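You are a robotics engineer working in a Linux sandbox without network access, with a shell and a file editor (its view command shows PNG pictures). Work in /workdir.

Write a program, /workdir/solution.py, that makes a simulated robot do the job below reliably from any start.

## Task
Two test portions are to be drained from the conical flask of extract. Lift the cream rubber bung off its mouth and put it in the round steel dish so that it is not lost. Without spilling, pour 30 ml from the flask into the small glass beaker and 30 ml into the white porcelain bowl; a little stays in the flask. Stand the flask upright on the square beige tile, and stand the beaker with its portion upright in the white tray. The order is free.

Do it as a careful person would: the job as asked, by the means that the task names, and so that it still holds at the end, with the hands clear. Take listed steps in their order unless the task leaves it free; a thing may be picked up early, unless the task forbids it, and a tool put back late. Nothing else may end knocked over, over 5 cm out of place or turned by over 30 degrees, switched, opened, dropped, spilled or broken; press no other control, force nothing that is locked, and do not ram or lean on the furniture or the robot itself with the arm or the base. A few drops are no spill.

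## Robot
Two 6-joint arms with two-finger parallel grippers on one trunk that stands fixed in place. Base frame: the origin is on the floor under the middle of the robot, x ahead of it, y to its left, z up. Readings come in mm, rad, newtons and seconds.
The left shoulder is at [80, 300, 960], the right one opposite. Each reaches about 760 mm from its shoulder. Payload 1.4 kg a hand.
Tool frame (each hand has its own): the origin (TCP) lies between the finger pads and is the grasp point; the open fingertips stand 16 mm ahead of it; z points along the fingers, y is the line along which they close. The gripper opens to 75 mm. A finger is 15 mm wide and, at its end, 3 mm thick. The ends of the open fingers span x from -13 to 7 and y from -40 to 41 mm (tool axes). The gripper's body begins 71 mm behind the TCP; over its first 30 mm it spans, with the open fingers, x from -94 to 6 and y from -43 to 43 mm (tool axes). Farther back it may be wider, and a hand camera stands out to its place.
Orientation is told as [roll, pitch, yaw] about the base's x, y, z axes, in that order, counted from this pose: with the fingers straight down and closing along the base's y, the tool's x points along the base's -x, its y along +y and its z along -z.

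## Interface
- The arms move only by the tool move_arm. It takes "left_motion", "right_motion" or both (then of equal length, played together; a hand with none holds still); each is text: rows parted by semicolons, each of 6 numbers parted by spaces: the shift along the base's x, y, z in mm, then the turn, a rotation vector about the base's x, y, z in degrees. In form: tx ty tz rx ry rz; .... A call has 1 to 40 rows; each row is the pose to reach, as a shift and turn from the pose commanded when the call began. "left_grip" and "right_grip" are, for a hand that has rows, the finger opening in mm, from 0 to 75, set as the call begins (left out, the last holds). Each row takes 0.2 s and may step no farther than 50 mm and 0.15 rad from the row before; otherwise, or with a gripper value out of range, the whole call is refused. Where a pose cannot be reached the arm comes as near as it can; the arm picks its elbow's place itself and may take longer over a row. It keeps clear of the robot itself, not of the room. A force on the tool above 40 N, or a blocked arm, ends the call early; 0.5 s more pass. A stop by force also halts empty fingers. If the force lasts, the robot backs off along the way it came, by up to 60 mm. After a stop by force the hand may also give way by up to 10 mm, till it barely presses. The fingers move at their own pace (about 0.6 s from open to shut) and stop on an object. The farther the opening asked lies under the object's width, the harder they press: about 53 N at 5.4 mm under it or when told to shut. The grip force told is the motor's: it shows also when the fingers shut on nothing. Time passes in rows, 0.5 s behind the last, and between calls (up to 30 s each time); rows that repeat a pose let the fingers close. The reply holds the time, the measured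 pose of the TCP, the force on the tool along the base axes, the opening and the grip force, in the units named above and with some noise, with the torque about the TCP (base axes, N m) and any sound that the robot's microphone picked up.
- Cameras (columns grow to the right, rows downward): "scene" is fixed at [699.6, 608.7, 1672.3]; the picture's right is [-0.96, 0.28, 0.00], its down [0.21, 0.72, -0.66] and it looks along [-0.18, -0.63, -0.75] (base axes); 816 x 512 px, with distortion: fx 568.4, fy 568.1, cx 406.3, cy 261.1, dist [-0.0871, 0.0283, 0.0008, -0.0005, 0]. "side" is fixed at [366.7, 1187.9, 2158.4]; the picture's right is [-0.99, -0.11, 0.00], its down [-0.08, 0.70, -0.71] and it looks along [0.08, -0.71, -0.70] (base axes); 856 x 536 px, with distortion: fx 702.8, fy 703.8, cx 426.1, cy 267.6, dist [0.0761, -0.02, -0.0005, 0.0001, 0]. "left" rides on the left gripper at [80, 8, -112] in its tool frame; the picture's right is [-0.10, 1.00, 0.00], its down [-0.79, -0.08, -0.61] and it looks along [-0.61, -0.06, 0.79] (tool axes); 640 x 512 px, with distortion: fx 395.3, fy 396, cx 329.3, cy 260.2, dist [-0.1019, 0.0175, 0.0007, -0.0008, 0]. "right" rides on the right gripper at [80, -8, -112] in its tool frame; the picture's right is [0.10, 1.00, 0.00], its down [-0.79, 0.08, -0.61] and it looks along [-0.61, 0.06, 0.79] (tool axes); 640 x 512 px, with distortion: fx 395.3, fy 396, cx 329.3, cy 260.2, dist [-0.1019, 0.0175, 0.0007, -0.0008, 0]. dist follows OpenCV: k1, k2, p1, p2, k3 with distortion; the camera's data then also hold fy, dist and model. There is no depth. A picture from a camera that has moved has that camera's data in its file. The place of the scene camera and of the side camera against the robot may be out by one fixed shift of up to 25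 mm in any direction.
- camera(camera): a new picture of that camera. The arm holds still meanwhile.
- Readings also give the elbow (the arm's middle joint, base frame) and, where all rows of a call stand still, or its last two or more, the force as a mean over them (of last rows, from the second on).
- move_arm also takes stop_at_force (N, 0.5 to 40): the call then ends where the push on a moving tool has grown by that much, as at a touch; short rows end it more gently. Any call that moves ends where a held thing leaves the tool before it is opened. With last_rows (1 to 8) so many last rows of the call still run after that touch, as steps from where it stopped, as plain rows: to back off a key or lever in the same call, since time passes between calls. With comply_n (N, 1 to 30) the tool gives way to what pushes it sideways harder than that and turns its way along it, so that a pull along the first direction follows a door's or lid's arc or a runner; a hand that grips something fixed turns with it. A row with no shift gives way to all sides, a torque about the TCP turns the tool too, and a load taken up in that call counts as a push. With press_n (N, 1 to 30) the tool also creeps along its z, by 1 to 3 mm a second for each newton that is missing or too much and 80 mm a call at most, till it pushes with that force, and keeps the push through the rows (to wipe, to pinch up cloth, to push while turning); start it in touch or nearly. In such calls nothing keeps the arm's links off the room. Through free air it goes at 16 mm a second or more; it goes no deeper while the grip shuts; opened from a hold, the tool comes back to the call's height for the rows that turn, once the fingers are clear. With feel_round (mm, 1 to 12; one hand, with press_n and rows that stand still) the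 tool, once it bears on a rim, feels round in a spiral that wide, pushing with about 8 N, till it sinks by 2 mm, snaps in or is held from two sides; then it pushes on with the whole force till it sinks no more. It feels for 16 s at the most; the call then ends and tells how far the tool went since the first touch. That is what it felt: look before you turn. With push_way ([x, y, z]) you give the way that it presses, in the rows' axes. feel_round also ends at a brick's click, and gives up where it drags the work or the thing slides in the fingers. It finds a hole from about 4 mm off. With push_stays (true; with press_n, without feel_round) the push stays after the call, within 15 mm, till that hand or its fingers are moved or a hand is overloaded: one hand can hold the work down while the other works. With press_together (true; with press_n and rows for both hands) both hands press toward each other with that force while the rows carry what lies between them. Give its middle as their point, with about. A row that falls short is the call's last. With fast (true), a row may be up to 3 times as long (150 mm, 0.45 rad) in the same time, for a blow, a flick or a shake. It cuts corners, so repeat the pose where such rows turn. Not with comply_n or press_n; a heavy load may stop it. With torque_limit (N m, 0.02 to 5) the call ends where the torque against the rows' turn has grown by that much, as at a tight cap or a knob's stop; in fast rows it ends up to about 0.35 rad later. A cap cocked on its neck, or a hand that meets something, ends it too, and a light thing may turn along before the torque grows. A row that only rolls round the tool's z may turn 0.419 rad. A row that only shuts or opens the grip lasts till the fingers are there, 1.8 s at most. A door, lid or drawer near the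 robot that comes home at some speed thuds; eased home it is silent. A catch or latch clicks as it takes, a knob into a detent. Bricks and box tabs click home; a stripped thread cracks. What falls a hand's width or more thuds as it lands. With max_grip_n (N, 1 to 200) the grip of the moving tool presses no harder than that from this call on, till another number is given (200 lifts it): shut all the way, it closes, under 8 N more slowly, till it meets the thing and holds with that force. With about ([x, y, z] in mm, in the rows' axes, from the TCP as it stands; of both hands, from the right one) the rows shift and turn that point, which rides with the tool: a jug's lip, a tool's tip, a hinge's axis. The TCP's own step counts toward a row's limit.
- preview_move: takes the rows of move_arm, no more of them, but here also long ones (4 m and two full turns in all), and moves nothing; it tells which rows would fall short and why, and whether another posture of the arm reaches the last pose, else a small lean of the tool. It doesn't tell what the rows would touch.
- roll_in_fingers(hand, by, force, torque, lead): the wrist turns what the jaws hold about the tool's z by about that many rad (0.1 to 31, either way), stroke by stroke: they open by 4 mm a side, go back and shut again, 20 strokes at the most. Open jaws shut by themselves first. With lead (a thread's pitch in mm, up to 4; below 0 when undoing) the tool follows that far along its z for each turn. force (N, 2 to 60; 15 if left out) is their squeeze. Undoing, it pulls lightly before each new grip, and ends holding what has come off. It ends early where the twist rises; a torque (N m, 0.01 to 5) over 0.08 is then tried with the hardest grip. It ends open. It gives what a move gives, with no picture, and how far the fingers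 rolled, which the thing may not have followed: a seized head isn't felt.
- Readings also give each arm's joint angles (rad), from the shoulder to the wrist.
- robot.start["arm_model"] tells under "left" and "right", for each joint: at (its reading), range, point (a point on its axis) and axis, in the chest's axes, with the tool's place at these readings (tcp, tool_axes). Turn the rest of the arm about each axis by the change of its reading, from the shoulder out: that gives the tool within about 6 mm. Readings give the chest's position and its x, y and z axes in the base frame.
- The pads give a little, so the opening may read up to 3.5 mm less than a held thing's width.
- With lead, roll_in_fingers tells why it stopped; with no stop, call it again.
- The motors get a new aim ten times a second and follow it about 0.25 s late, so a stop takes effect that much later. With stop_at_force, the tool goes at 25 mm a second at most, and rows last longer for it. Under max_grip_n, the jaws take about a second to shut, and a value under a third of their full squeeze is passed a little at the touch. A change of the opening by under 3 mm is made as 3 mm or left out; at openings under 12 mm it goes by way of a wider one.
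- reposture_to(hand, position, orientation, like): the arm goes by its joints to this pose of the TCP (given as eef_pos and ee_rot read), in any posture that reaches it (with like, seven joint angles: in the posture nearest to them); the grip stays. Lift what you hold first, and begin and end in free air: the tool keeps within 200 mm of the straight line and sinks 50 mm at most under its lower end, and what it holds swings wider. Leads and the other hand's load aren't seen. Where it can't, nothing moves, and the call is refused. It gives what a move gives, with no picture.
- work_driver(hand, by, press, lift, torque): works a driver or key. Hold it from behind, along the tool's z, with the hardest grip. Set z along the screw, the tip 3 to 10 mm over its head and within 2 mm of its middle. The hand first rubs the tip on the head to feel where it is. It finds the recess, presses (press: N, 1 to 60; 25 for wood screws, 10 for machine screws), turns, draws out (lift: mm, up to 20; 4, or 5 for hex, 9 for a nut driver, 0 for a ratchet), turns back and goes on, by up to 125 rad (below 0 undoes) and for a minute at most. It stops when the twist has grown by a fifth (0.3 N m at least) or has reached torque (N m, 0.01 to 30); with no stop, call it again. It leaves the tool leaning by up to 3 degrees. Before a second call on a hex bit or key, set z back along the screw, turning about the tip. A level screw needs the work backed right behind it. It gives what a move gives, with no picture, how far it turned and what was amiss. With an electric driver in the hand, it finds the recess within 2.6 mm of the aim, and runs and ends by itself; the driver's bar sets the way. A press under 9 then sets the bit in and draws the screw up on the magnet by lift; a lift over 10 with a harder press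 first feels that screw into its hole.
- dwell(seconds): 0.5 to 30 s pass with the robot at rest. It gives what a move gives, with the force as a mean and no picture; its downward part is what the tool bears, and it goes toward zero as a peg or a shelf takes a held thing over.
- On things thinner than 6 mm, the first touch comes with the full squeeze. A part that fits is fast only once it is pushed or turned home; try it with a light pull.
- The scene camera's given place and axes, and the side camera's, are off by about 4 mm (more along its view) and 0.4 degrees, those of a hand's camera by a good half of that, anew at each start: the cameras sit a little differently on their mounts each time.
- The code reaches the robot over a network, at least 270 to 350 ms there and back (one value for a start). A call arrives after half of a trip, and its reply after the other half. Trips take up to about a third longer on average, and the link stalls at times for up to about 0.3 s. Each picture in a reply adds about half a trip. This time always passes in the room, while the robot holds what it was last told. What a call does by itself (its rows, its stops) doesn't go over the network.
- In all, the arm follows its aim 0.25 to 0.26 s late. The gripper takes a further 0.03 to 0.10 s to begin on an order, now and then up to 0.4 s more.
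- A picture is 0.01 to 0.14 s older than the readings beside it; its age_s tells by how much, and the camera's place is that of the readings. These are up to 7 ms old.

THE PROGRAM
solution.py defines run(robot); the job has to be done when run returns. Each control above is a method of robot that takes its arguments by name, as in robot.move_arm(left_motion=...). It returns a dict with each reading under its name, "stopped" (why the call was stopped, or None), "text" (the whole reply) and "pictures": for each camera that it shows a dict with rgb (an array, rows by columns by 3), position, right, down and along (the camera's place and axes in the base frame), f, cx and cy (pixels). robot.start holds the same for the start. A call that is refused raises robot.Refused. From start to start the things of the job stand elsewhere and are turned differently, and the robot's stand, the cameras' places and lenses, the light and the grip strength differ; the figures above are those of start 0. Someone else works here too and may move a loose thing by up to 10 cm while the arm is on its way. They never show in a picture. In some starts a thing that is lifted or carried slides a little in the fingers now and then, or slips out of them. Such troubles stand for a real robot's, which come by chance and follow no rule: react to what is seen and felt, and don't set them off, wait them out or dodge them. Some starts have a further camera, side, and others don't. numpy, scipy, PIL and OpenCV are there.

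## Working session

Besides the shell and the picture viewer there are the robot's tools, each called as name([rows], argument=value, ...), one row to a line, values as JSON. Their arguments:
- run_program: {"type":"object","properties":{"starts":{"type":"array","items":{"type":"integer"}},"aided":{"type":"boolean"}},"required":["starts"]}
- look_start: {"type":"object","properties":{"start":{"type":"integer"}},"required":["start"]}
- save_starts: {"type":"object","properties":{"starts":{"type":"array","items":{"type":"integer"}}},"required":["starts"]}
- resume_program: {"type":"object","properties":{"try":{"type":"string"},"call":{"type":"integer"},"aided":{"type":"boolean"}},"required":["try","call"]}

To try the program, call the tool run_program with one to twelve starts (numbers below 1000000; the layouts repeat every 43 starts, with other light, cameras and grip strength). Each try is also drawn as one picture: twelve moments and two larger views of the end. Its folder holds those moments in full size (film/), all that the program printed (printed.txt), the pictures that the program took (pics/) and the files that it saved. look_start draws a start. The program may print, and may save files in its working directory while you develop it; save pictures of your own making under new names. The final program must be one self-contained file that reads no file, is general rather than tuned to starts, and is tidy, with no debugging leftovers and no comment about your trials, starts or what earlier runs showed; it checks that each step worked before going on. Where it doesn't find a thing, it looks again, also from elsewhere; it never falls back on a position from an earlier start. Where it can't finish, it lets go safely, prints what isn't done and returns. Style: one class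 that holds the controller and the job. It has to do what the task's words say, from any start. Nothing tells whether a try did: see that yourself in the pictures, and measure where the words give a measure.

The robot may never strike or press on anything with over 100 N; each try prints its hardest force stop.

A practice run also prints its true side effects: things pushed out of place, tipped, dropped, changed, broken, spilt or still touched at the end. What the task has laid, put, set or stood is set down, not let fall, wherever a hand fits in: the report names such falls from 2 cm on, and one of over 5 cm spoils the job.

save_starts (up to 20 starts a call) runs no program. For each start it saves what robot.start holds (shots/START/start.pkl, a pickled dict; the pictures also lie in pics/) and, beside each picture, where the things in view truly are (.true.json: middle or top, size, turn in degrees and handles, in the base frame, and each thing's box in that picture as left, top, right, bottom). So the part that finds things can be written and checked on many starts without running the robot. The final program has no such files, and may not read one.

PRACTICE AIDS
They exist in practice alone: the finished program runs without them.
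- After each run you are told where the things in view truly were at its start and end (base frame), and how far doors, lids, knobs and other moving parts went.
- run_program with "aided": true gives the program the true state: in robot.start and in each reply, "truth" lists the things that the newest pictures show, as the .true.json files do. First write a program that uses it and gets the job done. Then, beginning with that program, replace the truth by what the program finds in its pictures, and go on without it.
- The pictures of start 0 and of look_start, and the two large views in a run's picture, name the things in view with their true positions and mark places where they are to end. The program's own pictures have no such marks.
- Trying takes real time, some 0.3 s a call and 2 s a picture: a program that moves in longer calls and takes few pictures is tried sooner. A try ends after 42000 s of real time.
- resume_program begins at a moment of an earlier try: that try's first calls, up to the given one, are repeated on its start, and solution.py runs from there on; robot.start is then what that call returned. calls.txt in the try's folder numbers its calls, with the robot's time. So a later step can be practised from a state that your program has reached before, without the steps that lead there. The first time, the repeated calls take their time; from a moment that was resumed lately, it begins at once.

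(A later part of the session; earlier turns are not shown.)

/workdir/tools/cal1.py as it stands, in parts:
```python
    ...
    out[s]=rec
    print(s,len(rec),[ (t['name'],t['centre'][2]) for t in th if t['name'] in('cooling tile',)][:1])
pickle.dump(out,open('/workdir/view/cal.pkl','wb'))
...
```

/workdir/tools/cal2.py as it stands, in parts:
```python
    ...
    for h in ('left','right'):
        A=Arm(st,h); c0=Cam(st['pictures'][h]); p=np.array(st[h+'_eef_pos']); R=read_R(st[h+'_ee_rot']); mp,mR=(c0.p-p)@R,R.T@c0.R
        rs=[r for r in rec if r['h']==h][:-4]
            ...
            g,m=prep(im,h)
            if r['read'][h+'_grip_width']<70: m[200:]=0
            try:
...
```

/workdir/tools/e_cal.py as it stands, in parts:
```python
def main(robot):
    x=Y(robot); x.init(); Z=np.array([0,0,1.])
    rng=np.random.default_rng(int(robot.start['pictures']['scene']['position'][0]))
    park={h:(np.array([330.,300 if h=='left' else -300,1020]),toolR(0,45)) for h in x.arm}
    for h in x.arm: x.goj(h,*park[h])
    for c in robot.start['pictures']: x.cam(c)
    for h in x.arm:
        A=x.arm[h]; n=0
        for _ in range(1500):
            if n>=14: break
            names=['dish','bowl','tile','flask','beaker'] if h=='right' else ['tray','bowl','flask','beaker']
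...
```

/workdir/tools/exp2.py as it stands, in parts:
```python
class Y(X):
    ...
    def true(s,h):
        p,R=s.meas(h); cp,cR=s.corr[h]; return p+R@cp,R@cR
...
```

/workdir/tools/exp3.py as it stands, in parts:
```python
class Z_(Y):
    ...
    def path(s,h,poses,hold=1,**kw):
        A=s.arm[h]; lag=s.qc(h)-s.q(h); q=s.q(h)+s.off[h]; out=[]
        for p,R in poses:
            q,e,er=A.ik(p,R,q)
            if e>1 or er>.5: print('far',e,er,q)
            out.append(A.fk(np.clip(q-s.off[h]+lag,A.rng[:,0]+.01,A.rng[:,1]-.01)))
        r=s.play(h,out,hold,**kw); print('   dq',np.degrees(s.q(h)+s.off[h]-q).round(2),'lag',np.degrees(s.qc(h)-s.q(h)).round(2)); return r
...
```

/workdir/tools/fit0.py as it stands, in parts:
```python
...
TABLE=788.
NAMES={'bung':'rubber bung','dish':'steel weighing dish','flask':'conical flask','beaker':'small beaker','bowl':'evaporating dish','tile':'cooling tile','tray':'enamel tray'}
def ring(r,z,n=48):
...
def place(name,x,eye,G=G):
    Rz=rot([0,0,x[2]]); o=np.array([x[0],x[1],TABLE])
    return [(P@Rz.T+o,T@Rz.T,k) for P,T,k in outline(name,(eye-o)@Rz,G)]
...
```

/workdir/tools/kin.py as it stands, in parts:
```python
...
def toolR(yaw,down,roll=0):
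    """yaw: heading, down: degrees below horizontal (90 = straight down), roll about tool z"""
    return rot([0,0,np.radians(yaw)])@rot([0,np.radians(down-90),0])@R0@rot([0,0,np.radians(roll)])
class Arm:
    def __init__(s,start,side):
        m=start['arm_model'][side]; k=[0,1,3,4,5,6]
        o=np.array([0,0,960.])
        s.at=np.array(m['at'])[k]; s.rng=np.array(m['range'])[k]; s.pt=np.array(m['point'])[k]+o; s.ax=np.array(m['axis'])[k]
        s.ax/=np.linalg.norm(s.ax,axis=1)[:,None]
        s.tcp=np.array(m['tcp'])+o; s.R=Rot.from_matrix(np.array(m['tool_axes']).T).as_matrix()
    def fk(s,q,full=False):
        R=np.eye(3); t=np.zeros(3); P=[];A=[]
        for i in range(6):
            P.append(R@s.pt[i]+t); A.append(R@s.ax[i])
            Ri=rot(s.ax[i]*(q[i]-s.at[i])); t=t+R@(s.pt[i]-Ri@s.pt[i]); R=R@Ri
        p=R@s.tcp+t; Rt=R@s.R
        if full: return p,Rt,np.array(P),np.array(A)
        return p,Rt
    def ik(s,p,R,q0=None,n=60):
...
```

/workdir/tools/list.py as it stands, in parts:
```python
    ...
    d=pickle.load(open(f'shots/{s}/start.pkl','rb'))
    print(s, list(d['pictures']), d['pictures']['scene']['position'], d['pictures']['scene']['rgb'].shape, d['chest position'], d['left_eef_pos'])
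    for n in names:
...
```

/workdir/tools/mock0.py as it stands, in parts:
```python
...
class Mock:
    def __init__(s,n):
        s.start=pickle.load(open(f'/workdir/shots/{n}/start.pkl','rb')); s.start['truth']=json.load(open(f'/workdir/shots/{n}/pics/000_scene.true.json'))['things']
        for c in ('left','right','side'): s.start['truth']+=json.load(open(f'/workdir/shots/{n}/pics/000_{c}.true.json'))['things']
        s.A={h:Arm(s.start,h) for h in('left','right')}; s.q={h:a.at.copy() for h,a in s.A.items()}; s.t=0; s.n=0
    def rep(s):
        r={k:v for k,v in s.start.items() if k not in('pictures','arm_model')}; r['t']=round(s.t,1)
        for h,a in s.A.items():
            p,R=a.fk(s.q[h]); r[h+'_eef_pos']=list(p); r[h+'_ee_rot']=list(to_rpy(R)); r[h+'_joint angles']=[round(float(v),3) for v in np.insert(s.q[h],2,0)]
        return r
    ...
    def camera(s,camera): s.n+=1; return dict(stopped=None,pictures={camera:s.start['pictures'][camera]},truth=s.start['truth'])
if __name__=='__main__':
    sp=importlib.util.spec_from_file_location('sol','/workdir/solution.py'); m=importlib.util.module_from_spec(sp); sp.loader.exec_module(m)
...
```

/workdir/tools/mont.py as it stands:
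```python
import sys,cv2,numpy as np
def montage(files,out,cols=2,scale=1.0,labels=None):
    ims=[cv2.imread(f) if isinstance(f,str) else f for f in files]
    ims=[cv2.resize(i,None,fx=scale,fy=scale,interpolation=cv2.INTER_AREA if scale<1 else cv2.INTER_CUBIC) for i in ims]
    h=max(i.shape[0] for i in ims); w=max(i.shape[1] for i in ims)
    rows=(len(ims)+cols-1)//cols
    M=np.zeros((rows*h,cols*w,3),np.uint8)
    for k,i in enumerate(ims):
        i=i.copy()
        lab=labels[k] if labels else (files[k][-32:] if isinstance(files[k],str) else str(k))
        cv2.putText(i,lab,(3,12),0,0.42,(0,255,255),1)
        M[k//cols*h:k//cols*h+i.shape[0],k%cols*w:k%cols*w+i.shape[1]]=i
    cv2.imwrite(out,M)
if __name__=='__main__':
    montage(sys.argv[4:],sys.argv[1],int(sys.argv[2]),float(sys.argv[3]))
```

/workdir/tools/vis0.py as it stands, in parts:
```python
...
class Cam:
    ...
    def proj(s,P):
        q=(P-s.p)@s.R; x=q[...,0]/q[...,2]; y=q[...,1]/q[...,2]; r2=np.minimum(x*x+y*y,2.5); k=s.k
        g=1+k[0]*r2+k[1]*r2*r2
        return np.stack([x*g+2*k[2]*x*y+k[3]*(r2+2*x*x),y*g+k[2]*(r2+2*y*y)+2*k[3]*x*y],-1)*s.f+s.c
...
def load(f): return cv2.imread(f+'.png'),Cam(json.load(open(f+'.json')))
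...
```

View /workdir/view/m.png

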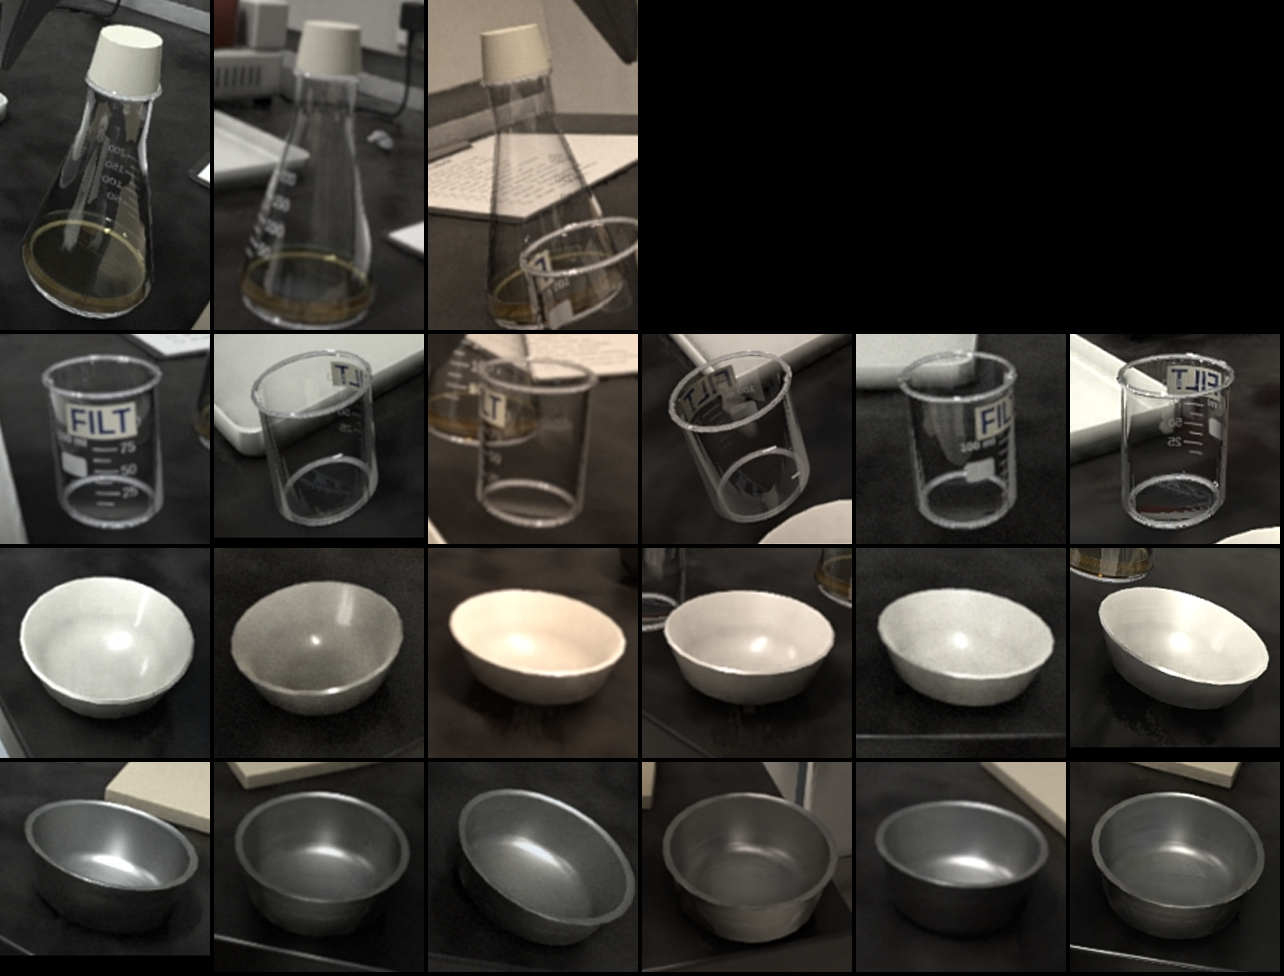

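```bash
cd /workdir/tools; cat > /tmp/a.py <<'E'
import sys; sys.path.insert(0,'/workdir/tools')
from fit0 import *
J=[0,1,3,4,5,6]
st=pickle.load(open('/workdir/shots/0/start.pkl','rb')); A=Arm(st,'right'); h='right'
for run in ('006','007'):
  L=[l for l in pickle.load(open('/workdir/runs/%s_start0/log.pkl'%run,'rb')) if l[0]=='move']
  for tag,r,cmd in L[1:9]:
    q=np.array(r[h+'_joint angles'])[J]; qc=A.ik(*cmd[h],q)[0]; p,R,P,ax=A.fk(q,True)
    com=p+R@(toolR(0,18).T@np.array([0,0,-70.])); t=np.einsum('ij,ij->i',np.cross(com-P,[0,0,1e-3]),ax)
    print(run,np.degrees(qc-q).round(2),t.round(3))
print(A.pt,A.ax,A.rng,A.at,A.tcp)
D=pickle.load(open('/workdir/view/cal2.pkl','rb')); acc={}
for s,rec in D.items():
    for r in rec:
        if not r.get('good'): continue
        cam=r['cam']
        for name,j,ok,P,U,N,b in r['obs']:
            e=((U-cam.proj(P))*N).sum(1); o=np.r_[r['X'][name][:2],0]; rad=(P-o)*[1,1,0]; rad/=np.linalg.norm(rad,axis=1)[:,None]
            Jm=np.c_[((cam.proj(P+rad)-cam.proj(P))*N).sum(1),((cam.proj(P+[0,0,1])-cam.proj(P))*N).sum(1)]
            near=(rad@(cam.p-o)>0)
            for k in (0,1): acc.setdefault((name,j,k),[]).append(np.c_[Jm,e][near==k])
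for k,v in sorted(acc.items()):
    v=np.vstack(v)
    if len(v)<30: continue
    x=least_squares(lambda x:v[:,:2]@x-v[:,2],[0,0],loss='cauchy',f_scale=.5).x; print(k,len(v),x.round(2),np.median(np.abs(v[:,:2]@x-v[:,2])).round(2))
E
python3 /tmp/a.py
```

```text
006 [ 0.11 -1.9   0.05 -2.73 -0.31 -0.1 ] [ 0.    -0.621 -0.465 -0.219 -0.006  0.009]
006 [ 0.26 -0.16 -0.05 -2.88  0.38 -1.39] [ 0.    -0.642 -0.455 -0.252  0.009 -0.09 ]
006 [ 0.12 -0.02 -0.32 -2.93  0.19 -1.52] [ 0.    -0.639 -0.436 -0.25   0.011 -0.097]
006 [ 0.14 -0.02 -0.65 -2.98  0.24 -1.58] [ 0.    -0.64  -0.425 -0.253  0.008 -0.102]
006 [ 0.21 -0.26 -0.89 -2.82  0.39 -1.54] [ 0.    -0.641 -0.423 -0.254  0.006 -0.105]
006 [ 0.4  -0.25 -1.11 -3.09  0.65 -1.74] [ 0.    -0.642 -0.422 -0.255  0.004 -0.107]
006 [ 0.31 -0.04 -1.13 -3.13  0.4  -1.84] [ 0.    -0.642 -0.421 -0.255  0.001 -0.108]
006 [ 0.24  0.02 -1.08 -3.13  0.22 -1.71] [ 0.    -0.642 -0.419 -0.255  0.    -0.109]
007 [ 0.2  -1.82 -0.23 -2.52 -0.11 -0.36] [ 0.    -0.61  -0.462 -0.219 -0.006  0.01 ]
007 [  2.11   0.09   8.05  -6.28   5.53 -14.93] [ 0.    -0.638 -0.43  -0.178  0.057 -0.077]
007 [  4.45   1.77  19.82 -14.1   12.49 -33.91] [ 0.    -0.638 -0.43  -0.178  0.057 -0.077]
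007 [  4.45   1.77  19.82 -14.1   12.49 -33.91] [ 0.    -0.638 -0.43  -0.178  0.057 -0.077]
007 [  7.4    2.86  31.7  -22.62  21.74 -52.68] [ 0.    -0.638 -0.43  -0.178  0.057 -0.077]
007 [  7.75   3.22  32.68 -23.54  22.84 -52.91] [ 0.    -0.638 -0.43  -0.178  0.057 -0.077]
007 [ 10.91   4.33  44.72 -32.74  32.85 -52.91] [ 0.    -0.638 -0.43  -0.178  0.057 -0.077]
007 [ 11.51   4.95  46.75 -34.85  34.93 -52.91] [ 0.    -0.638 -0.43  -0.178  0.057 -0.077]
[[  60.  -300.   919.1]
 [  80.  -300.1  960. ]
 [ 199.  -300.8 1195.7]
 [ 441.1 -302.3 1124.8]
 [ 480.9 -302.5 1051. ]
 [ 441.6 -302.5 1015.5]] [[ 0.          0.          1.        ]
 [ 0.00599989  0.999982    0.        ]
 [ 0.00599989  0.999982    0.        ]
 [ 0.00599989  0.999982    0.        ]
 [-0.99997188  0.00599983 -0.00449987]
 [ 0.00449985 -0.00689977 -0.99996607]] [[-2.58309  3.01942]
 [-1.53589  2.05949]
 [ 0.03491  3.05433]
 [-1.53589  1.53589]
 [ 0.03491  3.10669]
 [-2.05949  2.05949]] [-0.00593  0.46775  1.62804  1.04144  1.5776  -0.00367] [ 398.2 -303.3  884.3]
('beaker', 0, 0) 2076 [ 0.99 -0.02] 0.28
('beaker', 0, 1) 2176 [ 0.75 -0.24] 0.32
('beaker', 1, 0) 2865 [0.38 0.09] 0.16
('beaker', 1, 1) 2909 [0.16 0.15] 0.15
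('bowl', 0, 0) 2651 [-0.26  0.28] 0.16
('bowl', 0, 1) 2574 [-0.07 -0.26] 0.18
('dish', 0, 0) 1380 [-0.54  1.58] 0.55
('dish', 0, 1) 1299 [ 0.14 -0.16] 0.39
('flask', 0, 0) 101 [-22.28 177.14] 0.24
('flask', 0, 1) 883 [-29.14 231.3 ] 0.38
('flask', 1, 0) 1254 [-0.25  0.11] 0.19
('flask', 1, 1) 65 [-0.    0.08] 0.21
('flask', 2, 1) 2153 [1.89 0.28] 0.39
('tile', 0, 0) 2364 [-0.18 -0.16] 0.22
('tile', 0, 1) 2255 [-0.4   0.61] 0.37
('tray', 0, 0) 2124 [ 0.36 -0.01] 0.18
('tray', 0, 1) 2092 [ 0.37 -0.1 ] 0.35
```

```bash
mkdir -p /workdir/src && cd /workdir/src && cat > p1_head.py <<'E'
"""Drain two 30 ml portions from a conical flask with a two-armed robot.

Lengths are in mm and poses are 4 x 4 matrices in the base frame. One Kalman filter holds the
places of the things together with the errors of the cameras and of the arms' joint readings;
every picture refines it by fitting the things' contours.
"""
from types import SimpleNamespace

import cv2
import numpy as np

UP = np.array([0.0, 0.0, 1.0])
HANDS = ("left", "right")
JOINTS = [0, 1, 3, 4, 5, 6]
DEG = np.pi / 180

# The bench: height of its top, and the part of it where the job's things are looked for.
BENCH = 788.0
WORK_AREA = ((430, 880), (-440, 480))

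# Each thing as a stack of upright cylinders (radius, height), the widest first.
BULK = {
    "tray": [(158, 22)],
    "tile": [(106, 12)],
    "bowl": [(43, 33)],
    "dish": [(43, 34)],
    "flask": [(41, 45), (33, 75), (26, 105), (20, 138)],
    "beaker": [(28, 72)],
}
HALF_SIDES = {"tray": (129.8, 89.8), "tile": (74.8, 74.8)}
FLASK_HEIGHT, BUNG_HEIGHT = 138.0, 26.0

# Kinds of contour: bright inside and dark outside, a thin bright line, an edge of either sense.
STEP, LINE, EDGE = range(3)

# The arm: stiffness (N mm / rad) and friction (as an angle of lag) of its joints.
STIFFNESS = np.array([80e3, 80e3, 80e3, 10e3, 10e3, 10e3])
FRICTION = np.array([0.18, 0.65, 0.5, 0.4, 0.32, 0.3]) * DEG
# Corners of a finger (tool x, distance from its pad, tool z).
FINGER = np.array([[4, 0, 17], [-7, 0, 16], [-7, 3, 16], [3, 8, -7], [-22, 0, 0], [-22, 6, 0],
                   [-36, 0, -19], [-36, 12, -19], [4, 16, -30], [-52, 0, -43], [-52, 20, -43],
                   [5, 25, -52], [4, 25, -65], [4, 0, -62], [-30, 25, -62], [-65, 25, -62],
                   [-65, 0, -62]], float)
# The rest of the hand, with its camera, as balls (tool x, y, z, radius).
HAND_BALLS = np.array([[x, y, -84, 15] for x in (-8, -44, -80) for y in (-36, 0, 36)]
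                      + [[-43, 0, z, 34] for z in (-120, -150, -180)]
                      + [[80, 0, -116, 25], [50, 0, -125, 10], [20, 0, -135, 10]], float)


# ---------------------------------------------------------------- geometry

def rotation(vector):
    return cv2.Rodrigues(np.asarray(vector, float))[0]


def rotation_vector(matrix):
    return cv2.Rodrigues(np.ascontiguousarray(matrix[:3, :3]))[0].ravel()


def pose(position=(0, 0, 0), turn=(0, 0, 0)):
    """A pose from a position and a rotation vector or matrix."""
    result = np.eye(4)
    result[:3, :3] = turn if np.ndim(turn) == 2 else rotation(turn)
    result[:3, 3] = position
    return result


def apply(frame, points):
    return points @ frame[:3, :3].T + frame[:3, 3]


def shifted(frame, shift):
    return pose(shift) @ frame


def gap(goal, frame):
    """The shift and the rotation vector that take frame to goal."""
    return np.r_[goal[:3, 3] - frame[:3, 3], rotation_vector(goal[:3, :3] @ frame[:3, :3].T)]


def pointing(heading, dip):
    """Tool axes for fingers that point along a heading, dip below level, and close sideways."""
    return rotation(UP * heading) @ rotation([0, dip - np.pi / 2, 0]) @ np.diag([-1.0, 1.0, -1.0])


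def read_pose(reply, hand):
    roll, pitch, yaw = reply[hand + "_ee_rot"]
    axes = rotation(UP * yaw) @ rotation([0, pitch, 0]) @ rotation([roll, 0, 0])
    return pose(reply[hand + "_eef_pos"], axes @ pointing(0, np.pi / 2))


def squared_up(axes):
    """The rotation nearest to three rounded axes."""
    left, _, right = np.linalg.svd(np.transpose(axes))
    return left @ right


def camera_pose(picture):
    return pose(picture["position"], squared_up([picture[k] for k in ("right", "down", "along")]))


def make_arm(start, hand):
    """The chain of one arm in the base frame, with its camera's place on the tool."""
    model = start["arm_model"][hand]
    chest = pose(start["chest position"], squared_up(start["chest axes"]))
    axes = np.array(model["axis"], float)[JOINTS] @ chest[:3, :3].T
    limits = np.array(model["range"], float)[JOINTS] + [0.03, -0.03]
    limits[2, 0] = 0.38
    return SimpleNamespace(
        zero=np.array(model["at"], float)[JOINTS], limits=limits,
        points=apply(chest, np.array(model["point"], float)[JOINTS]),
        axes=axes / np.linalg.norm(axes, axis=1)[:, None],
        home=chest @ pose(model["tcp"], squared_up(model["tool_axes"])),
        mount=np.linalg.inv(read_pose(start, hand)) @ camera_pose(start["pictures"][hand]),
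        command=read_pose(start, hand), held=None, weight=0.0)


def chain(arm, angles):
    """The tool's pose, and a point on each joint with its axis."""
    turn, shift = np.eye(3), np.zeros(3)
    points, axes = np.empty((6, 3)), np.empty((6, 3))
    for i in range(6):
        points[i], axes[i] = turn @ arm.points[i] + shift, turn @ arm.axes[i]
        turn = turn @ rotation(arm.axes[i] * (angles[i] - arm.zero[i]))
        shift = points[i] - turn @ arm.points[i]
    return pose(shift, turn) @ arm.home, points, axes


def solve_arm(arm, goal, angles):
    """Joint angles that bring the tool nearest to goal, and whether they reach it."""
    scale = np.array([1, 1, 1, 200, 200, 200])
    for _ in range(30):
        tool, points, axes = chain(arm, angles)
        error = gap(goal, tool) * scale
        if np.linalg.norm(error) < 0.05:
            break
        slope = np.c_[np.cross(axes, tool[:3, 3] - points), axes].T * scale[:, None]
        step = np.linalg.solve(slope.T @ slope + 20 * np.eye(6), slope.T @ error)
        moved = np.clip(angles + step / max(1, np.abs(step).max() / 0.4), *arm.limits.T)
        if np.abs(moved - angles).max() < 2e-5:
            break
        angles = moved
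    return angles, np.linalg.norm(error) < 0.5


def finger_points(opening, side):
    return (FINGER + [0, opening / 2, 0]) * [1, side, 1]


def hand_balls(opening):
    """Balls (x, y, z, radius) that cover the hand, in the tool's frame."""
    corners = np.vstack([finger_points(opening, side) for side in (1, -1)])
    return np.vstack([np.c_[corners, np.ones(len(corners))], HAND_BALLS])


def link_balls(points):
    """Balls that cover the links between the joints."""
    share = np.linspace(0, 1, 6)[:, None]
    centres = np.vstack([points[i] + share * (points[i + 1] - points[i]) for i in range(1, 5)])
    return np.c_[centres, np.full(len(centres), 42.0)]


def moved_balls(frame, balls):
    return np.c_[apply(frame, balls[:, :3]), balls[:, 3]]


# ---------------------------------------------------------------- contours and pictures

def ring(radius, height, kind, count=40):
    """Rows of point, tangent and kind along a level circle."""
    angle = (np.arange(count) + 0.5) * 2 * np.pi / count
    cos, sin, one = np.cos(angle), np.sin(angle), np.ones(count)
    return np.c_[radius * cos, radius * sin, height * one, -sin, cos, 0 * one, kind * one]


def flanks(low, high, eye, kind, count):
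    """The two side outlines of a cone between two (radius, height) circles."""
    radius, height = np.linspace(low, high, count).T
    taper = (high[0] - low[0]) / (high[1] - low[1])
    spread = np.arccos(np.clip((low[0] - taper * (low[1] - eye[2])) / np.hypot(*eye[:2]), -1, 1))
    rows = []
    for side in (1, -1):
        angle = np.arctan2(eye[1], eye[0]) + side * spread
        out = np.array([np.cos(angle), np.sin(angle)])
        rows.append(np.c_[np.outer(radius, out), height,
                          np.tile([*(side * taper * out), side, kind], (count, 1))])
    return np.vstack(rows)


def rectangle(half_sides, height, corner, count=10):
    """Rows along the sides of a level rectangle, short of its corners."""
    rows = []
    for k in range(4):
        out, along = rotation(UP * k * np.pi / 2).T[:2]
        reach = half_sides[1 - k % 2] - corner
        points = out * half_sides[k % 2] + np.outer(np.linspace(-reach, reach, count), along)
        rows.append(np.c_[points + UP * height, np.tile([*along, STEP], (count, 1))])
    return np.vstack(rows)


def facing(rows, eye):
    """For each row of a level contour, the cosine between its outward side and the eye."""
    towards = eye[:2] - rows[:, :2]
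    return (rows[:, 4] * towards[:, 0] - rows[:, 3] * towards[:, 1]) / np.hypot(*towards.T)


def contour(name, eye, capped):
    """The contours that a thing shows to an eye, both in the thing's own frame."""
    if name == "tray":
        return rectangle(HALF_SIDES[name], 21, 22)
    if name == "tile":
        rows = rectangle(HALF_SIDES[name], 12, 6)
        rows[facing(rows, eye) > 0, 2] = 0.8
        return rows
    if name == "bowl":
        return ring(41.9, 32.5, STEP)
    if name == "dish":
        return ring(42, 33.8, STEP)
    if name == "beaker":
        return np.vstack([ring(26.3, 70.9, LINE, 28), ring(22.3, 1.6, LINE, 28)])
    base, rim = ring(36.9, 1.8, LINE), ring(18.3, 136.8, LINE, 28)
    parts = [base[facing(base, eye) > 0.3], flanks((37.5, 22), (21.5, 90), eye, EDGE, 5)]
    if not capped:
        return np.vstack(parts + [rim])
    top = ring(15.8, 164, EDGE, 24)
    skyline = (facing(top, eye) < 0) == (eye[2] > 164)
    return np.vstack(parts + [top[skyline], flanks((18.6, 142), (16.3, 161), eye, EDGE, 6)])


def project(view, points):
    """Pixels of points that are given in the camera's frame."""
    depth = np.maximum(points[..., 2], 1e-3)
    x, y = np.clip(points[..., 0] / depth, -3, 3), np.clip(points[..., 1] / depth, -3, 3)
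    k1, k2, p1, p2 = view.distortion[:4]
    square = np.minimum(x * x + y * y, 1.5)
    radial = 1 + square * (k1 + k2 * square)
    return np.stack([(x * radial + 2 * p1 * x * y + p2 * (square + 2 * x * x)) * view.focal[0] + view.centre[0],
                     (y * radial + 2 * p2 * x * y + p1 * (square + 2 * y * y)) * view.focal[1] + view.centre[1]], -1)


def sample(image, pixels):
    """Values of an image at pixels; zero outside."""
    grid = pixels.astype(np.float32).reshape(-1, pixels.shape[-2], 2)
    values = cv2.remap(image, grid, None, cv2.INTER_LINEAR, borderMode=cv2.BORDER_CONSTANT)
    return values.reshape(pixels.shape[:-1] + image.shape[2:])


def trace(view, name, frame, capped):
    """A thing's contour for a view: points in the camera's frame, outward normals and kinds."""
    rows = contour(name, np.linalg.inv(frame)[:3, 3], capped)
    points = apply(frame, rows[:, :3])
    tangent = project(view, points + 0.1 * rows[:, 3:6] @ frame[:3, :3].T) - project(view, points)
    tangent /= np.linalg.norm(tangent, axis=1)[:, None] + 1e-9
    return points, np.c_[-tangent[:, 1], tangent[:, 0]], rows[:, 6]


def evidence(view, points, normals, kinds, slack):
    """How well a picture bears out each of many placings of a contour, allowing slack mm of error.

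    Gives the supported share and the visible share of the contour.
    """
    scale = view.focal[0] / max(np.median(points[..., 2]), 60)
    shade = cv2.GaussianBlur(view.shade, (0, 0), np.clip(0.5 * slack * scale, 0.5, 5))
    pixels = project(view, points)
    reach = normals * np.clip((slack + 1.5) * scale, 1.8, 30)
    inner, middle, outer = (sample(shade, pixels + k * reach) for k in (-1, 0, 1))
    step = (inner - outer) / 0.5
    line = (middle - np.maximum(inner, outer)) / 0.2
    response = np.where(kinds == STEP, step, np.where(kinds == LINE, line, np.maximum(np.abs(step), line)))
    visible = sample(view.clear, pixels) * (points[..., 2] > 40)
    return (np.clip(response, -0.2, 1) * visible).mean(-1), visible.mean(-1)


def edge_offsets(view, points, normals, kinds, reach):
    """For each contour point, how far along its normal the picture has the contour; nan for none."""
    pixels = project(view, points)
    steps = np.arange(-reach, reach + 0.01, 0.5)
    tangents = np.c_[normals[:, 1], -normals[:, 0]]

    def profile(extra):
        spots = pixels[:, None] + normals[:, None] * (steps + np.reshape(extra, (-1, 1)))[..., None]
        return sum(sample(view.grey, spots + k * tangents[:, None]) for k in (-1.2, 0, 1.2)) / 3

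    width = np.clip(1.8 * view.focal[0] / np.maximum(points[:, 2], 40), 1.5, 6)
    inner, outer = profile(-width), profile(width)
    line = profile(0) - (inner + outer) / 2 - np.abs(inner - outer) / 4
    step = profile(-0.8) - profile(0.8)
    response = np.where(kinds[:, None] == LINE, line, np.where(kinds[:, None] == STEP, step, np.abs(step)))
    before, peak, after = response[:, :-2], response[:, 1:-1], response[:, 2:]
    merit = ((peak >= before) & (peak > after) & (peak > 4)) * np.sqrt(np.abs(peak))
    merit *= np.exp(-(steps[1:-1] / reach) ** 2)
    best = np.arange(len(points)), merit.argmax(1)
    bend = np.minimum(before[best] - 2 * peak[best] + after[best], -1e-6)
    offsets = steps[1:-1][best[1]] + 0.25 * np.clip((before[best] - after[best]) / bend, -1, 1)
    usable = (merit[best] > 0) & (sample(view.clear, pixels) > 0.9) & (points[:, 2] > 40)
    return np.where(usable, offsets, np.nan)


def drift(points, twists):
    """Points after small motions (shift, rotation vector) of their frame; one set per motion."""
    return points + twists[:, None, :3] + np.cross(twists[:, None, 3:], points)


def footprint_distance(name, frame, spots):
    """Level distance from spots to the footprint of a thing; negative inside."""
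    local = (spots[..., :2] - frame[:2, 3]) @ frame[:2, :2]
    if name in HALF_SIDES:
        return (np.abs(local) - HALF_SIDES[name]).max(-1)
    return np.linalg.norm(local, axis=-1) - BULK[name][0][0]

E
cat > p2_see.py <<'E'

class Job:
    """The controller and the job."""

    def __init__(self, robot):
        self.robot = robot
        self.reply = robot.start
        self.arms = {hand: make_arm(robot.start, hand) for hand in HANDS}
        self.fixed = [camera for camera in robot.start["pictures"] if camera not in HANDS]
        self.random = np.random.default_rng(0)
        self.capped = True
        self.anchor = {}
        self.support = {name: 0.0 for name in BULK}
        self.unsure = set(BULK)

        spreads = {"bench": [3], "stand": [12] * 3}
        spreads.update({camera: [3, 3, 6] + [0.006] * 3 for camera in self.fixed})
        for hand in HANDS:
            spreads[hand + " joints"] = np.array([1.2, 2, 2, 2.5, 2.5, 3]) * DEG
            spreads[hand] = [1.2, 1.2, 2.5] + [0.003] * 3
        spreads.update({name: [1] * 6 for name in BULK})
        ends = np.cumsum([len(spread) for spread in spreads.values()])
        self.slot = {key: np.arange(end - len(spreads[key]), end) for key, end in zip(spreads, ends)}
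        self.state = np.zeros(ends[-1])
        self.covariance = np.diag(np.concatenate(list(spreads.values())) ** 2.0)

    # ------------------------------------------------------------ the estimate

    def readings(self, hand):
        return np.array(self.reply[hand + "_joint angles"], float)[JOINTS]

    def opening(self, hand):
        return self.reply[hand + "_grip_width"]

    def angles(self, hand, state=None):
        """The arm's joint angles, corrected for the errors of their readings."""
        return self.readings(hand) + (self.state if state is None else state)[self.slot[hand + " joints"]]

    def tool(self, hand, state=None):
        return chain(self.arms[hand], self.angles(hand, state))[0]

    def holder(self, name):
        return next((hand for hand in HANDS if self.arms[hand].held == name), None)

    def in_hand(self, name, state=None):
        """The pose of a held thing in the tool's frame."""
        error = (self.state if state is None else state)[self.slot[name]]
        return pose(error[:3], error[3:]) @ self.anchor[name]

    def where(self, name, state=None):
        """The pose of a thing, whose origin is the middle of its foot."""
        state = self.state if state is None else state
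        if self.holder(name):
            return self.tool(self.holder(name), state) @ self.in_hand(name, state)
        error = state[self.slot[name]]
        height = BENCH + state[self.slot["bench"][0]] + self.support[name]
        return pose(UP * height) @ self.anchor[name] @ pose(error[:3], error[3:])

    def eye(self, view, state=None):
        state = self.state if state is None else state
        error = state[self.slot[view.camera]]
        if view.camera in HANDS:
            frame = self.tool(view.camera, state) @ self.arms[view.camera].mount
        else:
            frame = shifted(view.frame, state[self.slot["stand"]])
        return frame @ pose(error[:3], error[3:])

    def relative(self, view, name, state=None):
        """The pose of a thing in a camera's frame."""
        return np.linalg.inv(self.eye(view, state)) @ self.where(name, state)

    def sensitivity(self, view, name):
        """How a thing's pose in a camera's frame moves with the state (a 6 x n matrix)."""
        keys = {view.camera, name, view.camera + " joints" if view.camera in HANDS else "stand",
                self.holder(name) + " joints" if self.holder(name) else "bench"}
        undo = np.linalg.inv(self.relative(view, name))
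        slope = np.zeros((6, len(self.state)))
        for index in np.concatenate([self.slot[key] for key in keys]):
            state = self.state.copy()
            state[index] += 1e-3
            slope[:, index] = gap(self.relative(view, name, state) @ undo, np.eye(4)) / 1e-3
        return slope

    def loosen(self, key, spread):
        self.covariance[self.slot[key], self.slot[key]] += np.square(spread)

    def restart(self, name, anchor, spread):
        """Begin a thing's estimate anew."""
        slot = self.slot[name]
        self.anchor[name] = anchor
        self.state[slot] = self.covariance[slot] = self.covariance[:, slot] = 0
        self.loosen(name, spread)

    def put(self, name, spot, yaw, spread):
        """Begin the estimate of a thing that stands upright at spot."""
        turn = 0.05 if name in HALF_SIDES else 1e-3
        self.restart(name, pose([*spot[:2], 0], UP * yaw), [spread, spread, 0.3, 1e-3, 1e-3, turn])

    # ------------------------------------------------------------ seeing

    def arm_balls(self, hand, angles=None):
        tool, points, _ = chain(self.arms[hand], self.angles(hand) if angles is None else angles)
        return np.vstack([moved_balls(tool, hand_balls(self.opening(hand))), link_balls(points)])

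    def take_view(self, camera):
        """A new picture, with a mask of what the robot does not hide."""
        picture = self.robot.camera(camera=camera)["pictures"][camera]
        rgb = np.ascontiguousarray(picture["rgb"][..., :3])
        grey = cv2.cvtColor(rgb, cv2.COLOR_RGB2GRAY).astype(np.float32)
        view = SimpleNamespace(
            camera=camera, rgb=rgb, grey=cv2.GaussianBlur(grey, (0, 0), 0.7), shade=np.log(grey + 15),
            frame=camera_pose(picture), focal=(picture["f"], picture.get("fy", picture["f"])),
            centre=(picture["cx"], picture["cy"]), distortion=picture.get("dist", [0] * 4))
        hidden = np.zeros(grey.shape, np.uint8)
        undo = np.linalg.inv(self.eye(view))
        for hand in HANDS:
            if hand == camera:
                to_camera = np.linalg.inv(self.arms[hand].mount)
                shapes = [finger_points(self.opening(hand), side) for side in (1, -1)]
                shapes.append(np.array([[x, y, z] for x, z in ((4, -61), (0, -100)) for y in (-55, 55)]))
                for shape in shapes:
                    hull = cv2.convexHull(project(view, apply(to_camera, shape)).astype(np.int32))
                    cv2.fillConvexPoly(hidden, hull, 1)
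                    cv2.polylines(hidden, [hull], True, 1, 16)
                continue
            for *centre, radius in moved_balls(undo, self.arm_balls(hand)):
                if centre[2] > 60:
                    pixel = project(view, np.array(centre))
                    size = (radius + 15) * view.focal[0] / centre[2]
                    cv2.circle(hidden, (int(pixel[0]), int(pixel[1])), int(size), 1, -1)
        view.clear = np.pad(1 - hidden[4:-4, 4:-4], 4).astype(np.float32)
        return view

    def backing(self, view, name, state=None):
        """The supported and the visible share of a thing's contour at its estimated place."""
        points, normals, kinds = trace(view, name, self.relative(view, name, state), self.capped)
        return np.ravel(evidence(view, points[None], normals, kinds, 1.5))

    def align(self, view, slopes):
        """The likely change of state that lays the contours best over a picture, by random search."""
        values, vectors = np.linalg.eigh(self.covariance)
        root = vectors * np.sqrt(np.maximum(values, 0))
        best, width = np.zeros(len(self.state)), 1.0
        for _ in range(6):
            draws = self.random.normal(size=(700, len(best))) * np.linspace(0, 1.4, 700)[:, None] ** 0.3
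            changes = width * draws @ root.T
            score, blur = 0, 0
            for name, slope in slopes.items():
                points, normals, kinds = trace(view, name, self.relative(view, name, self.state + best), self.capped)
                placings = drift(points, changes @ slope.T)
                scatter = np.linalg.norm(placings[:, 0, :2].std(0))
                score = score + evidence(view, placings, normals, kinds, max(1.5, 0.35 * scatter))[0]
                blur = max(blur, scatter)
            best = best + changes[np.argmax(score)]
            if blur < 2.5:
                break
            width *= 0.45
        return best

    def fuse(self, view, names):
        """Refine the estimate by the contours of the named things in one picture."""
        slopes = {name: self.sensitivity(view, name) for name in names if self.backing(view, name)[1] > 0.1}
        if not slopes:
            return
        change = self.align(view, slopes)
        for name in list(slopes):
            supported, visible = self.backing(view, name, self.state + change)
            if visible < 0.2 or supported < 0.3 * visible:
                del slopes[name]
        prior = np.linalg.inv(self.covariance)
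        fault = np.diag([0.4 ** 2] * 3 + [0.003 ** 2] * 3)
        for reach in (5, 4, 3, 2.5, 2.5):
            weight, pull = prior.copy(), np.zeros(len(change))
            for name, slope in slopes.items():
                frame = self.relative(view, name, self.state + change)
                points, normals, kinds = trace(view, name, frame, self.capped)
                offsets = edge_offsets(view, points, normals, kinds, reach)
                good = np.isfinite(offsets)
                points, normals, offsets = points[good], normals[good], offsets[good]
                moves = project(view, points + np.eye(3)[:, None] * 0.1) - project(view, points)
                across = (moves * normals).sum(-1).T / 0.1
                rows = np.c_[across, np.cross(points - frame[:3, 3], across)]
                trust = 1.2 / (1 + (3 * offsets / reach) ** 2)
                local = rows.T @ (rows * trust[:, None])
                temper = np.linalg.inv(np.eye(6) + local @ fault)
                centred = np.vstack([slope[:3] + np.cross(slope[3:].T, frame[:3, 3]).T, slope[3:]])
                weight += centred.T @ temper @ local @ centred
                pull += centred.T @ temper @ (rows.T @ (trust * offsets) + local @ centred @ change)
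            change = np.linalg.solve(weight, pull)
        if slopes:
            self.state = self.state + change
            covariance = np.linalg.inv(weight)
            self.covariance = (covariance + covariance.T) / 2

    def scan(self, views, name, spots, yaw, slack):
        """Score each of many spots as the place of a standing thing, over several pictures."""
        height = BENCH + self.state[self.slot["bench"][0]] + self.support[name]
        middle = spots.mean(0)
        supported, visible = np.zeros((2, len(spots)))
        for view in views:
            undo = np.linalg.inv(self.eye(view))
            points, normals, kinds = trace(view, name, undo @ pose([*middle, height], UP * yaw), self.capped)
            for first in range(0, len(spots), 8000):
                part = slice(first, first + 8000)
                placings = (points + ((spots[part] - middle) @ undo[:3, :2].T)[:, None]).astype(np.float32)
                shares = evidence(view, placings, normals, kinds, slack)
                supported[part] += shares[0]
                visible[part] += shares[1]
        return supported / (visible + 0.15)

    def search(self, views, name, area):
        """The best place for a thing within an area: (score, spot, yaw)."""
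        boxy = name in HALF_SIDES
        step = 8.0 if boxy else 3.0
        yaws = np.arange(0, 180 if name == "tray" else 90, 6) * DEG if boxy else [0.0]
        spots = np.stack(np.meshgrid(*(np.arange(*span, step) for span in area)), -1).reshape(-1, 2)
        for other in set(self.anchor) - self.unsure - {name}:
            if not self.holder(other) and not (self.support[name] and other in HALF_SIDES):
                room = min(HALF_SIDES.get(name, BULK[name][0][:1])) - 12
                spots = spots[footprint_distance(other, self.where(other), spots) > room]
        if not len(spots):
            return 0.0, None, None
        scores = np.array([self.scan(views, name, spots, yaw, step * 0.8) for yaw in yaws])
        nearby = np.stack(np.meshgrid(*[np.linspace(-step, step, 9)] * 2), -1).reshape(-1, 2)
        found = []
        for _ in range(4):
            turn, index = np.unravel_index(scores.argmax(), scores.shape)
            for yaw in yaws[turn] + np.arange(-4.5, 5, 1.5) * DEG if boxy else yaws:
                fine = self.scan(views, name, spots[index] + nearby, yaw, 2.0 if boxy else 1.5)
                found.append((fine.max(), spots[index] + nearby[fine.argmax()], yaw))
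            scores[:, np.linalg.norm(spots - spots[index], axis=1) < 25] = -1
        return max(found, key=lambda entry: entry[0])
E
cat > /workdir/tools/t_search.py <<'E'
import sys,json,pickle,time,numpy as np,cv2
src=''.join(open('/workdir/src/'+f).read() for f in ('p1_head.py','p2_see.py')); exec(src)
NAMES={'dish':'steel weighing dish','flask':'conical flask','beaker':'small beaker','bowl':'evaporating dish','tile':'cooling tile','tray':'enamel tray'}
def truth(n):
    T={}
    for c in ('left','right','side','scene'):
        for t in json.load(open(f'/workdir/shots/{n}/pics/000_{c}.true.json'))['things']: T[t['name']]=t
    return {k:np.array([*T[v]['centre'][:2],np.radians(T[v]['yaw'])]) for k,v in NAMES.items() if v in T}
class Rob:
    def __init__(s,n): s.start=pickle.load(open(f'/workdir/shots/{n}/start.pkl','rb'))
    def camera(s,camera): return dict(pictures={camera:s.start['pictures'][camera]})
if __name__=='__main__':
  for n in map(int,sys.argv[1:]):
    X=truth(n)
    for cam in ('scene','side'):
        j=Job(Rob(n)); v=j.take_view(cam); t0=time.time(); out=''
        for name in BULK:
            if name not in X: continue
            sc,spot,yaw=j.search([v],name,WORK_AREA); e=np.linalg.norm(spot-X[name][:2])
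            j.put(name,X[name] if e>40 else spot,X[name][2] if e>40 else yaw,5); vis=j.backing(v,name)[1]; j.unsure.discard(name)
            out+=' %s %.2f%s v%.1f'%(name[:4],sc,'!!' if e>40 else '  ',vis)
        print('%2d'%n,cam[:2],out,'%.0fs'%(time.time()-t0))
E
cd /workdir; (timeout 550 python3 tools/t_search.py $(seq 0 9) > /tmp/o1 2>&1 &  timeout 550 python3 tools/t_search.py $(seq 10 19) > /tmp/o2 2>&1; wait); cat /tmp/o1 /tmp/o2
```

```text
 0 sc  tray 0.82   v0.9 tile 0.80   v1.0 bowl 0.87   v1.0 dish 0.62!! v1.0 flas 0.66!! v1.0 beak 0.67   v1.0 1s
 0 si  tray 0.76   v1.0 tile 0.74   v1.0 bowl 0.83   v0.8 dish 0.63!! v1.0 flas 0.69   v1.0 beak 0.65   v0.8 1s
 1 sc  tray 0.71   v0.9 tile 0.81   v1.0 bowl 0.87   v1.0 dish 0.59!! v1.0 flas 0.72   v1.0 beak 0.65   v1.0 1s
 1 si  tray 0.71   v1.0 tile 0.81!! v1.0 bowl 0.84   v0.9 dish 0.60   v1.0 flas 0.74   v1.0 beak 0.60   v1.0 1s
 2 sc  tray 0.55!! v0.8 tile 0.85   v1.0 bowl 0.87   v1.0 dish 0.66!! v1.0 flas 0.71   v1.0 beak 0.49   v1.0 1s
 2 si  tray 0.58   v1.0 tile 0.78   v0.9 bowl 0.87   v1.0 dish 0.67   v1.0 flas 0.48!! v1.0 beak 0.45   v1.0 1s
 3 sc  tray 0.81   v0.6 tile 0.81   v1.0 bowl 0.87   v1.0 dish 0.86   v1.0 flas 0.71   v1.0 beak 0.64   v0.9 1s
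 3 si  tray 0.68   v1.0 tile 0.80   v0.8 bowl 0.87   v1.0 dish 0.78   v0.5 flas 0.82   v1.0 beak 0.35   v1.0 1s
 4 sc  tray 0.81   v0.7 tile 0.87   v1.0 bowl 0.87   v1.0 dish 0.68!! v1.0 flas 0.52   v1.0 beak 0.45   v1.0 1s
 4 si  tray 0.73   v1.0 tile 0.87!! v1.0 bowl 0.78!! v1.0 dish 0.54!! v1.0 flas 0.67!! v1.0 beak 0.61   v0.9 1s
 5 sc  tray 0.81   v1.0 tile 0.87   v1.0 bowl 0.77!! v1.0 dish 0.78   v1.0 flas 0.58!! v1.0 beak 0.83   v1.0 1s
 5 si  tray 0.87   v1.0 tile 0.86   v1.0 bowl 0.87   v1.0 dish 0.87   v1.0 flas 0.85   v1.0 beak 0.69   v1.0 1s
 6 sc  tray 0.81   v0.9 tile 0.87   v1.0 bowl 0.87   v1.0 dish 0.77   v1.0 flas 0.83   v1.0 beak 0.60   v1.0 1s
 6 si  tray 0.81   v0.8 tile 0.84   v1.0 bowl 0.87   v1.0 dish 0.61!! v1.0 flas 0.83   v1.0 beak 0.62   v1.0 1s
 7 sc  tray 0.75   v0.6 tile 0.86   v1.0 bowl 0.87   v1.0 dish 0.73   v1.0 flas 0.78   v1.0 beak 0.58   v0.3 1s
 7 si  tray 0.53!! v1.0 tile 0.68   v0.8 bowl 0.87   v1.0 dish 0.79   v1.0 flas 0.53   v1.0 beak 0.57   v1.0 1s
 8 sc  tray 0.85   v1.0 tile 0.80   v1.0 bowl 0.87   v1.0 dish 0.84   v1.0 flas 0.83   v1.0 beak 0.69   v1.0 1s
 8 si  tray 0.83   v0.9 tile 0.80   v1.0 bowl 0.87   v1.0 dish 0.85   v1.0 flas 0.82   v1.0 beak 0.78   v0.9 1s
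 9 sc  tray 0.80   v1.0 tile 0.84   v1.0 bowl 0.73   v1.0 dish 0.68!! v1.0 flas 0.76!! v1.0 beak 0.63   v0.6 1s
 9 si  tray 0.62!! v1.0 tile 0.87   v1.0 bowl 0.77!! v1.0 dish 0.77   v0.6 flas 0.53!! v1.0 beak 0.66   v1.0 1s
10 sc  tray 0.79   v0.6 tile 0.87   v1.0 bowl 0.87   v1.0 dish 0.87   v1.0 flas 0.82   v1.0 beak 0.61   v0.4 1s
10 si  tray 0.86   v0.9 tile 0.82   v1.0 bowl 0.87   v1.0 dish 0.77   v1.0 flas 0.65!! v1.0 beak 0.67   v0.9 1s
11 sc  tray 0.85   v1.0 tile 0.84   v1.0 bowl 0.86   v1.0 dish 0.72   v1.0 flas 0.70!! v1.0 beak 0.84   v0.9 1s
11 si  tray 0.63   v1.0 tile 0.48!! v0.7 bowl 0.77!! v0.7 dish 0.78   v0.7 flas 0.58!! v1.0 beak 0.70   v1.0 1s
12 sc  tray 0.79   v1.0 tile 0.79   v1.0 bowl 0.85   v1.0 dish 0.66!! v1.0 flas 0.75   v1.0 beak 0.69   v1.0 1s
12 si  tray 0.78   v0.6 tile 0.87   v1.0 bowl 0.86   v1.0 dish 0.86   v1.0 flas 0.63   v1.0 beak 0.68   v0.4 1s
13 sc  tray 0.63   v0.8 tile 0.75   v1.0 bowl 0.87   v1.0 dish 0.58!! v1.0 flas 0.57   v1.0 beak 0.70   v1.0 1s
13 si  tray 0.57   v1.0 tile 0.87   v1.0 bowl 0.87   v1.0 dish 0.62   v1.0 flas 0.74   v1.0 beak 0.62   v1.0 1s
14 sc  tray 0.80   v1.0 tile 0.83   v1.0 bowl 0.80   v0.6 dish 0.66   v1.0 flas 0.74   v1.0 beak 0.64   v0.9 1s
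14 si  tray 0.76   v1.0 tile 0.87   v1.0 bowl 0.87   v1.0 dish 0.79   v0.7 flas 0.84   v1.0 beak 0.56   v1.0 1s
15 sc  tray 0.73   v1.0 tile 0.87   v1.0 bowl 0.87   v1.0 dish 0.75   v0.6 flas 0.56   v1.0 beak 0.59   v1.0 1s
15 si  tray 0.63   v1.0 tile 0.84   v1.0 bowl 0.74   v0.7 dish 0.64!! v1.0 flas 0.69!! v1.0 beak 0.67   v1.0 1s
16 sc  tray 0.78   v0.8 tile 0.87   v1.0 bowl 0.87   v1.0 dish 0.85   v1.0 flas 0.72   v1.0 beak 0.77   v1.0 1s
16 si  tray 0.69   v1.0 tile 0.84   v0.9 bowl 0.87   v1.0 dish 0.77   v0.6 flas 0.81   v1.0 beak 0.74   v1.0 1s
17 sc  tray 0.78   v0.8 tile 0.83   v1.0 bowl 0.87   v1.0 dish 0.66!! v1.0 flas 0.66   v1.0 beak 0.46   v1.0 1s
17 si  tray 0.86   v1.0 tile 0.79   v1.0 bowl 0.87   v1.0 dish 0.60!! v1.0 flas 0.81   v1.0 beak 0.51   v1.0 1s
18 sc  tray 0.73   v1.0 tile 0.87   v1.0 bowl 0.87   v1.0 dish 0.62   v1.0 flas 0.67   v1.0 beak 0.77   v1.0 1s
18 si  tray 0.81   v0.6 tile 0.87   v1.0 bowl 0.87   v1.0 dish 0.79   v1.0 flas 0.54   v1.0 beak 0.54   v1.0 1s
19 sc  tray 0.77   v0.9 tile 0.82   v1.0 bowl 0.86   v1.0 dish 0.76!! v1.0 flas 0.68   v1.0 beak 0.56   v1.0 1s
19 si  tray 0.59!! v1.0 tile 0.85   v0.8 bowl 0.69   v1.0 dish 0.69   v1.0 flas 0.61!! v1.0 beak 0.49   v1.0 1s
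```

```bash
cd /workdir; cat > tools/t_show.py <<'E'
import sys; sys.path.insert(0,'/workdir/tools')
from t_search import *
from mont import montage
def draw(j,v,im,name,col):
    pts,nr,k=trace(v,name,j.relative(v,name),j.capped)
    for u in project(v,pts): cv2.circle(im,(int(u[0]+.5),int(u[1]+.5)),1,col,-1)
if __name__=='__main__':
  ims=[]
  for a in sys.argv[1:]:
    n,cam=a.split(':'); n=int(n); X=truth(n); j=Job(Rob(n)); v=j.take_view(cam); im=v.rgb[...,::-1].copy(); im[...,0]=np.where(v.clear>0,im[...,0],120)
    for name in BULK:
        sc,spot,yaw=j.search([v],name,WORK_AREA); e=np.linalg.norm(spot-X[name][:2]); j.put(name,spot,yaw,5); draw(j,v,im,name,(0,255,0) if e<40 else (0,0,255))
        if e>40: j.put(name,X[name],X[name][2],5); draw(j,v,im,name,(0,255,255))
        j.unsure.discard(name)
    ims.append(im)
  montage(ims,'/workdir/view/m.png',2,0.85,sys.argv[1:])
E
python3 tools/t_show.py 4:side 9:side 11:side 2:scene
```

```text
(no output)
```

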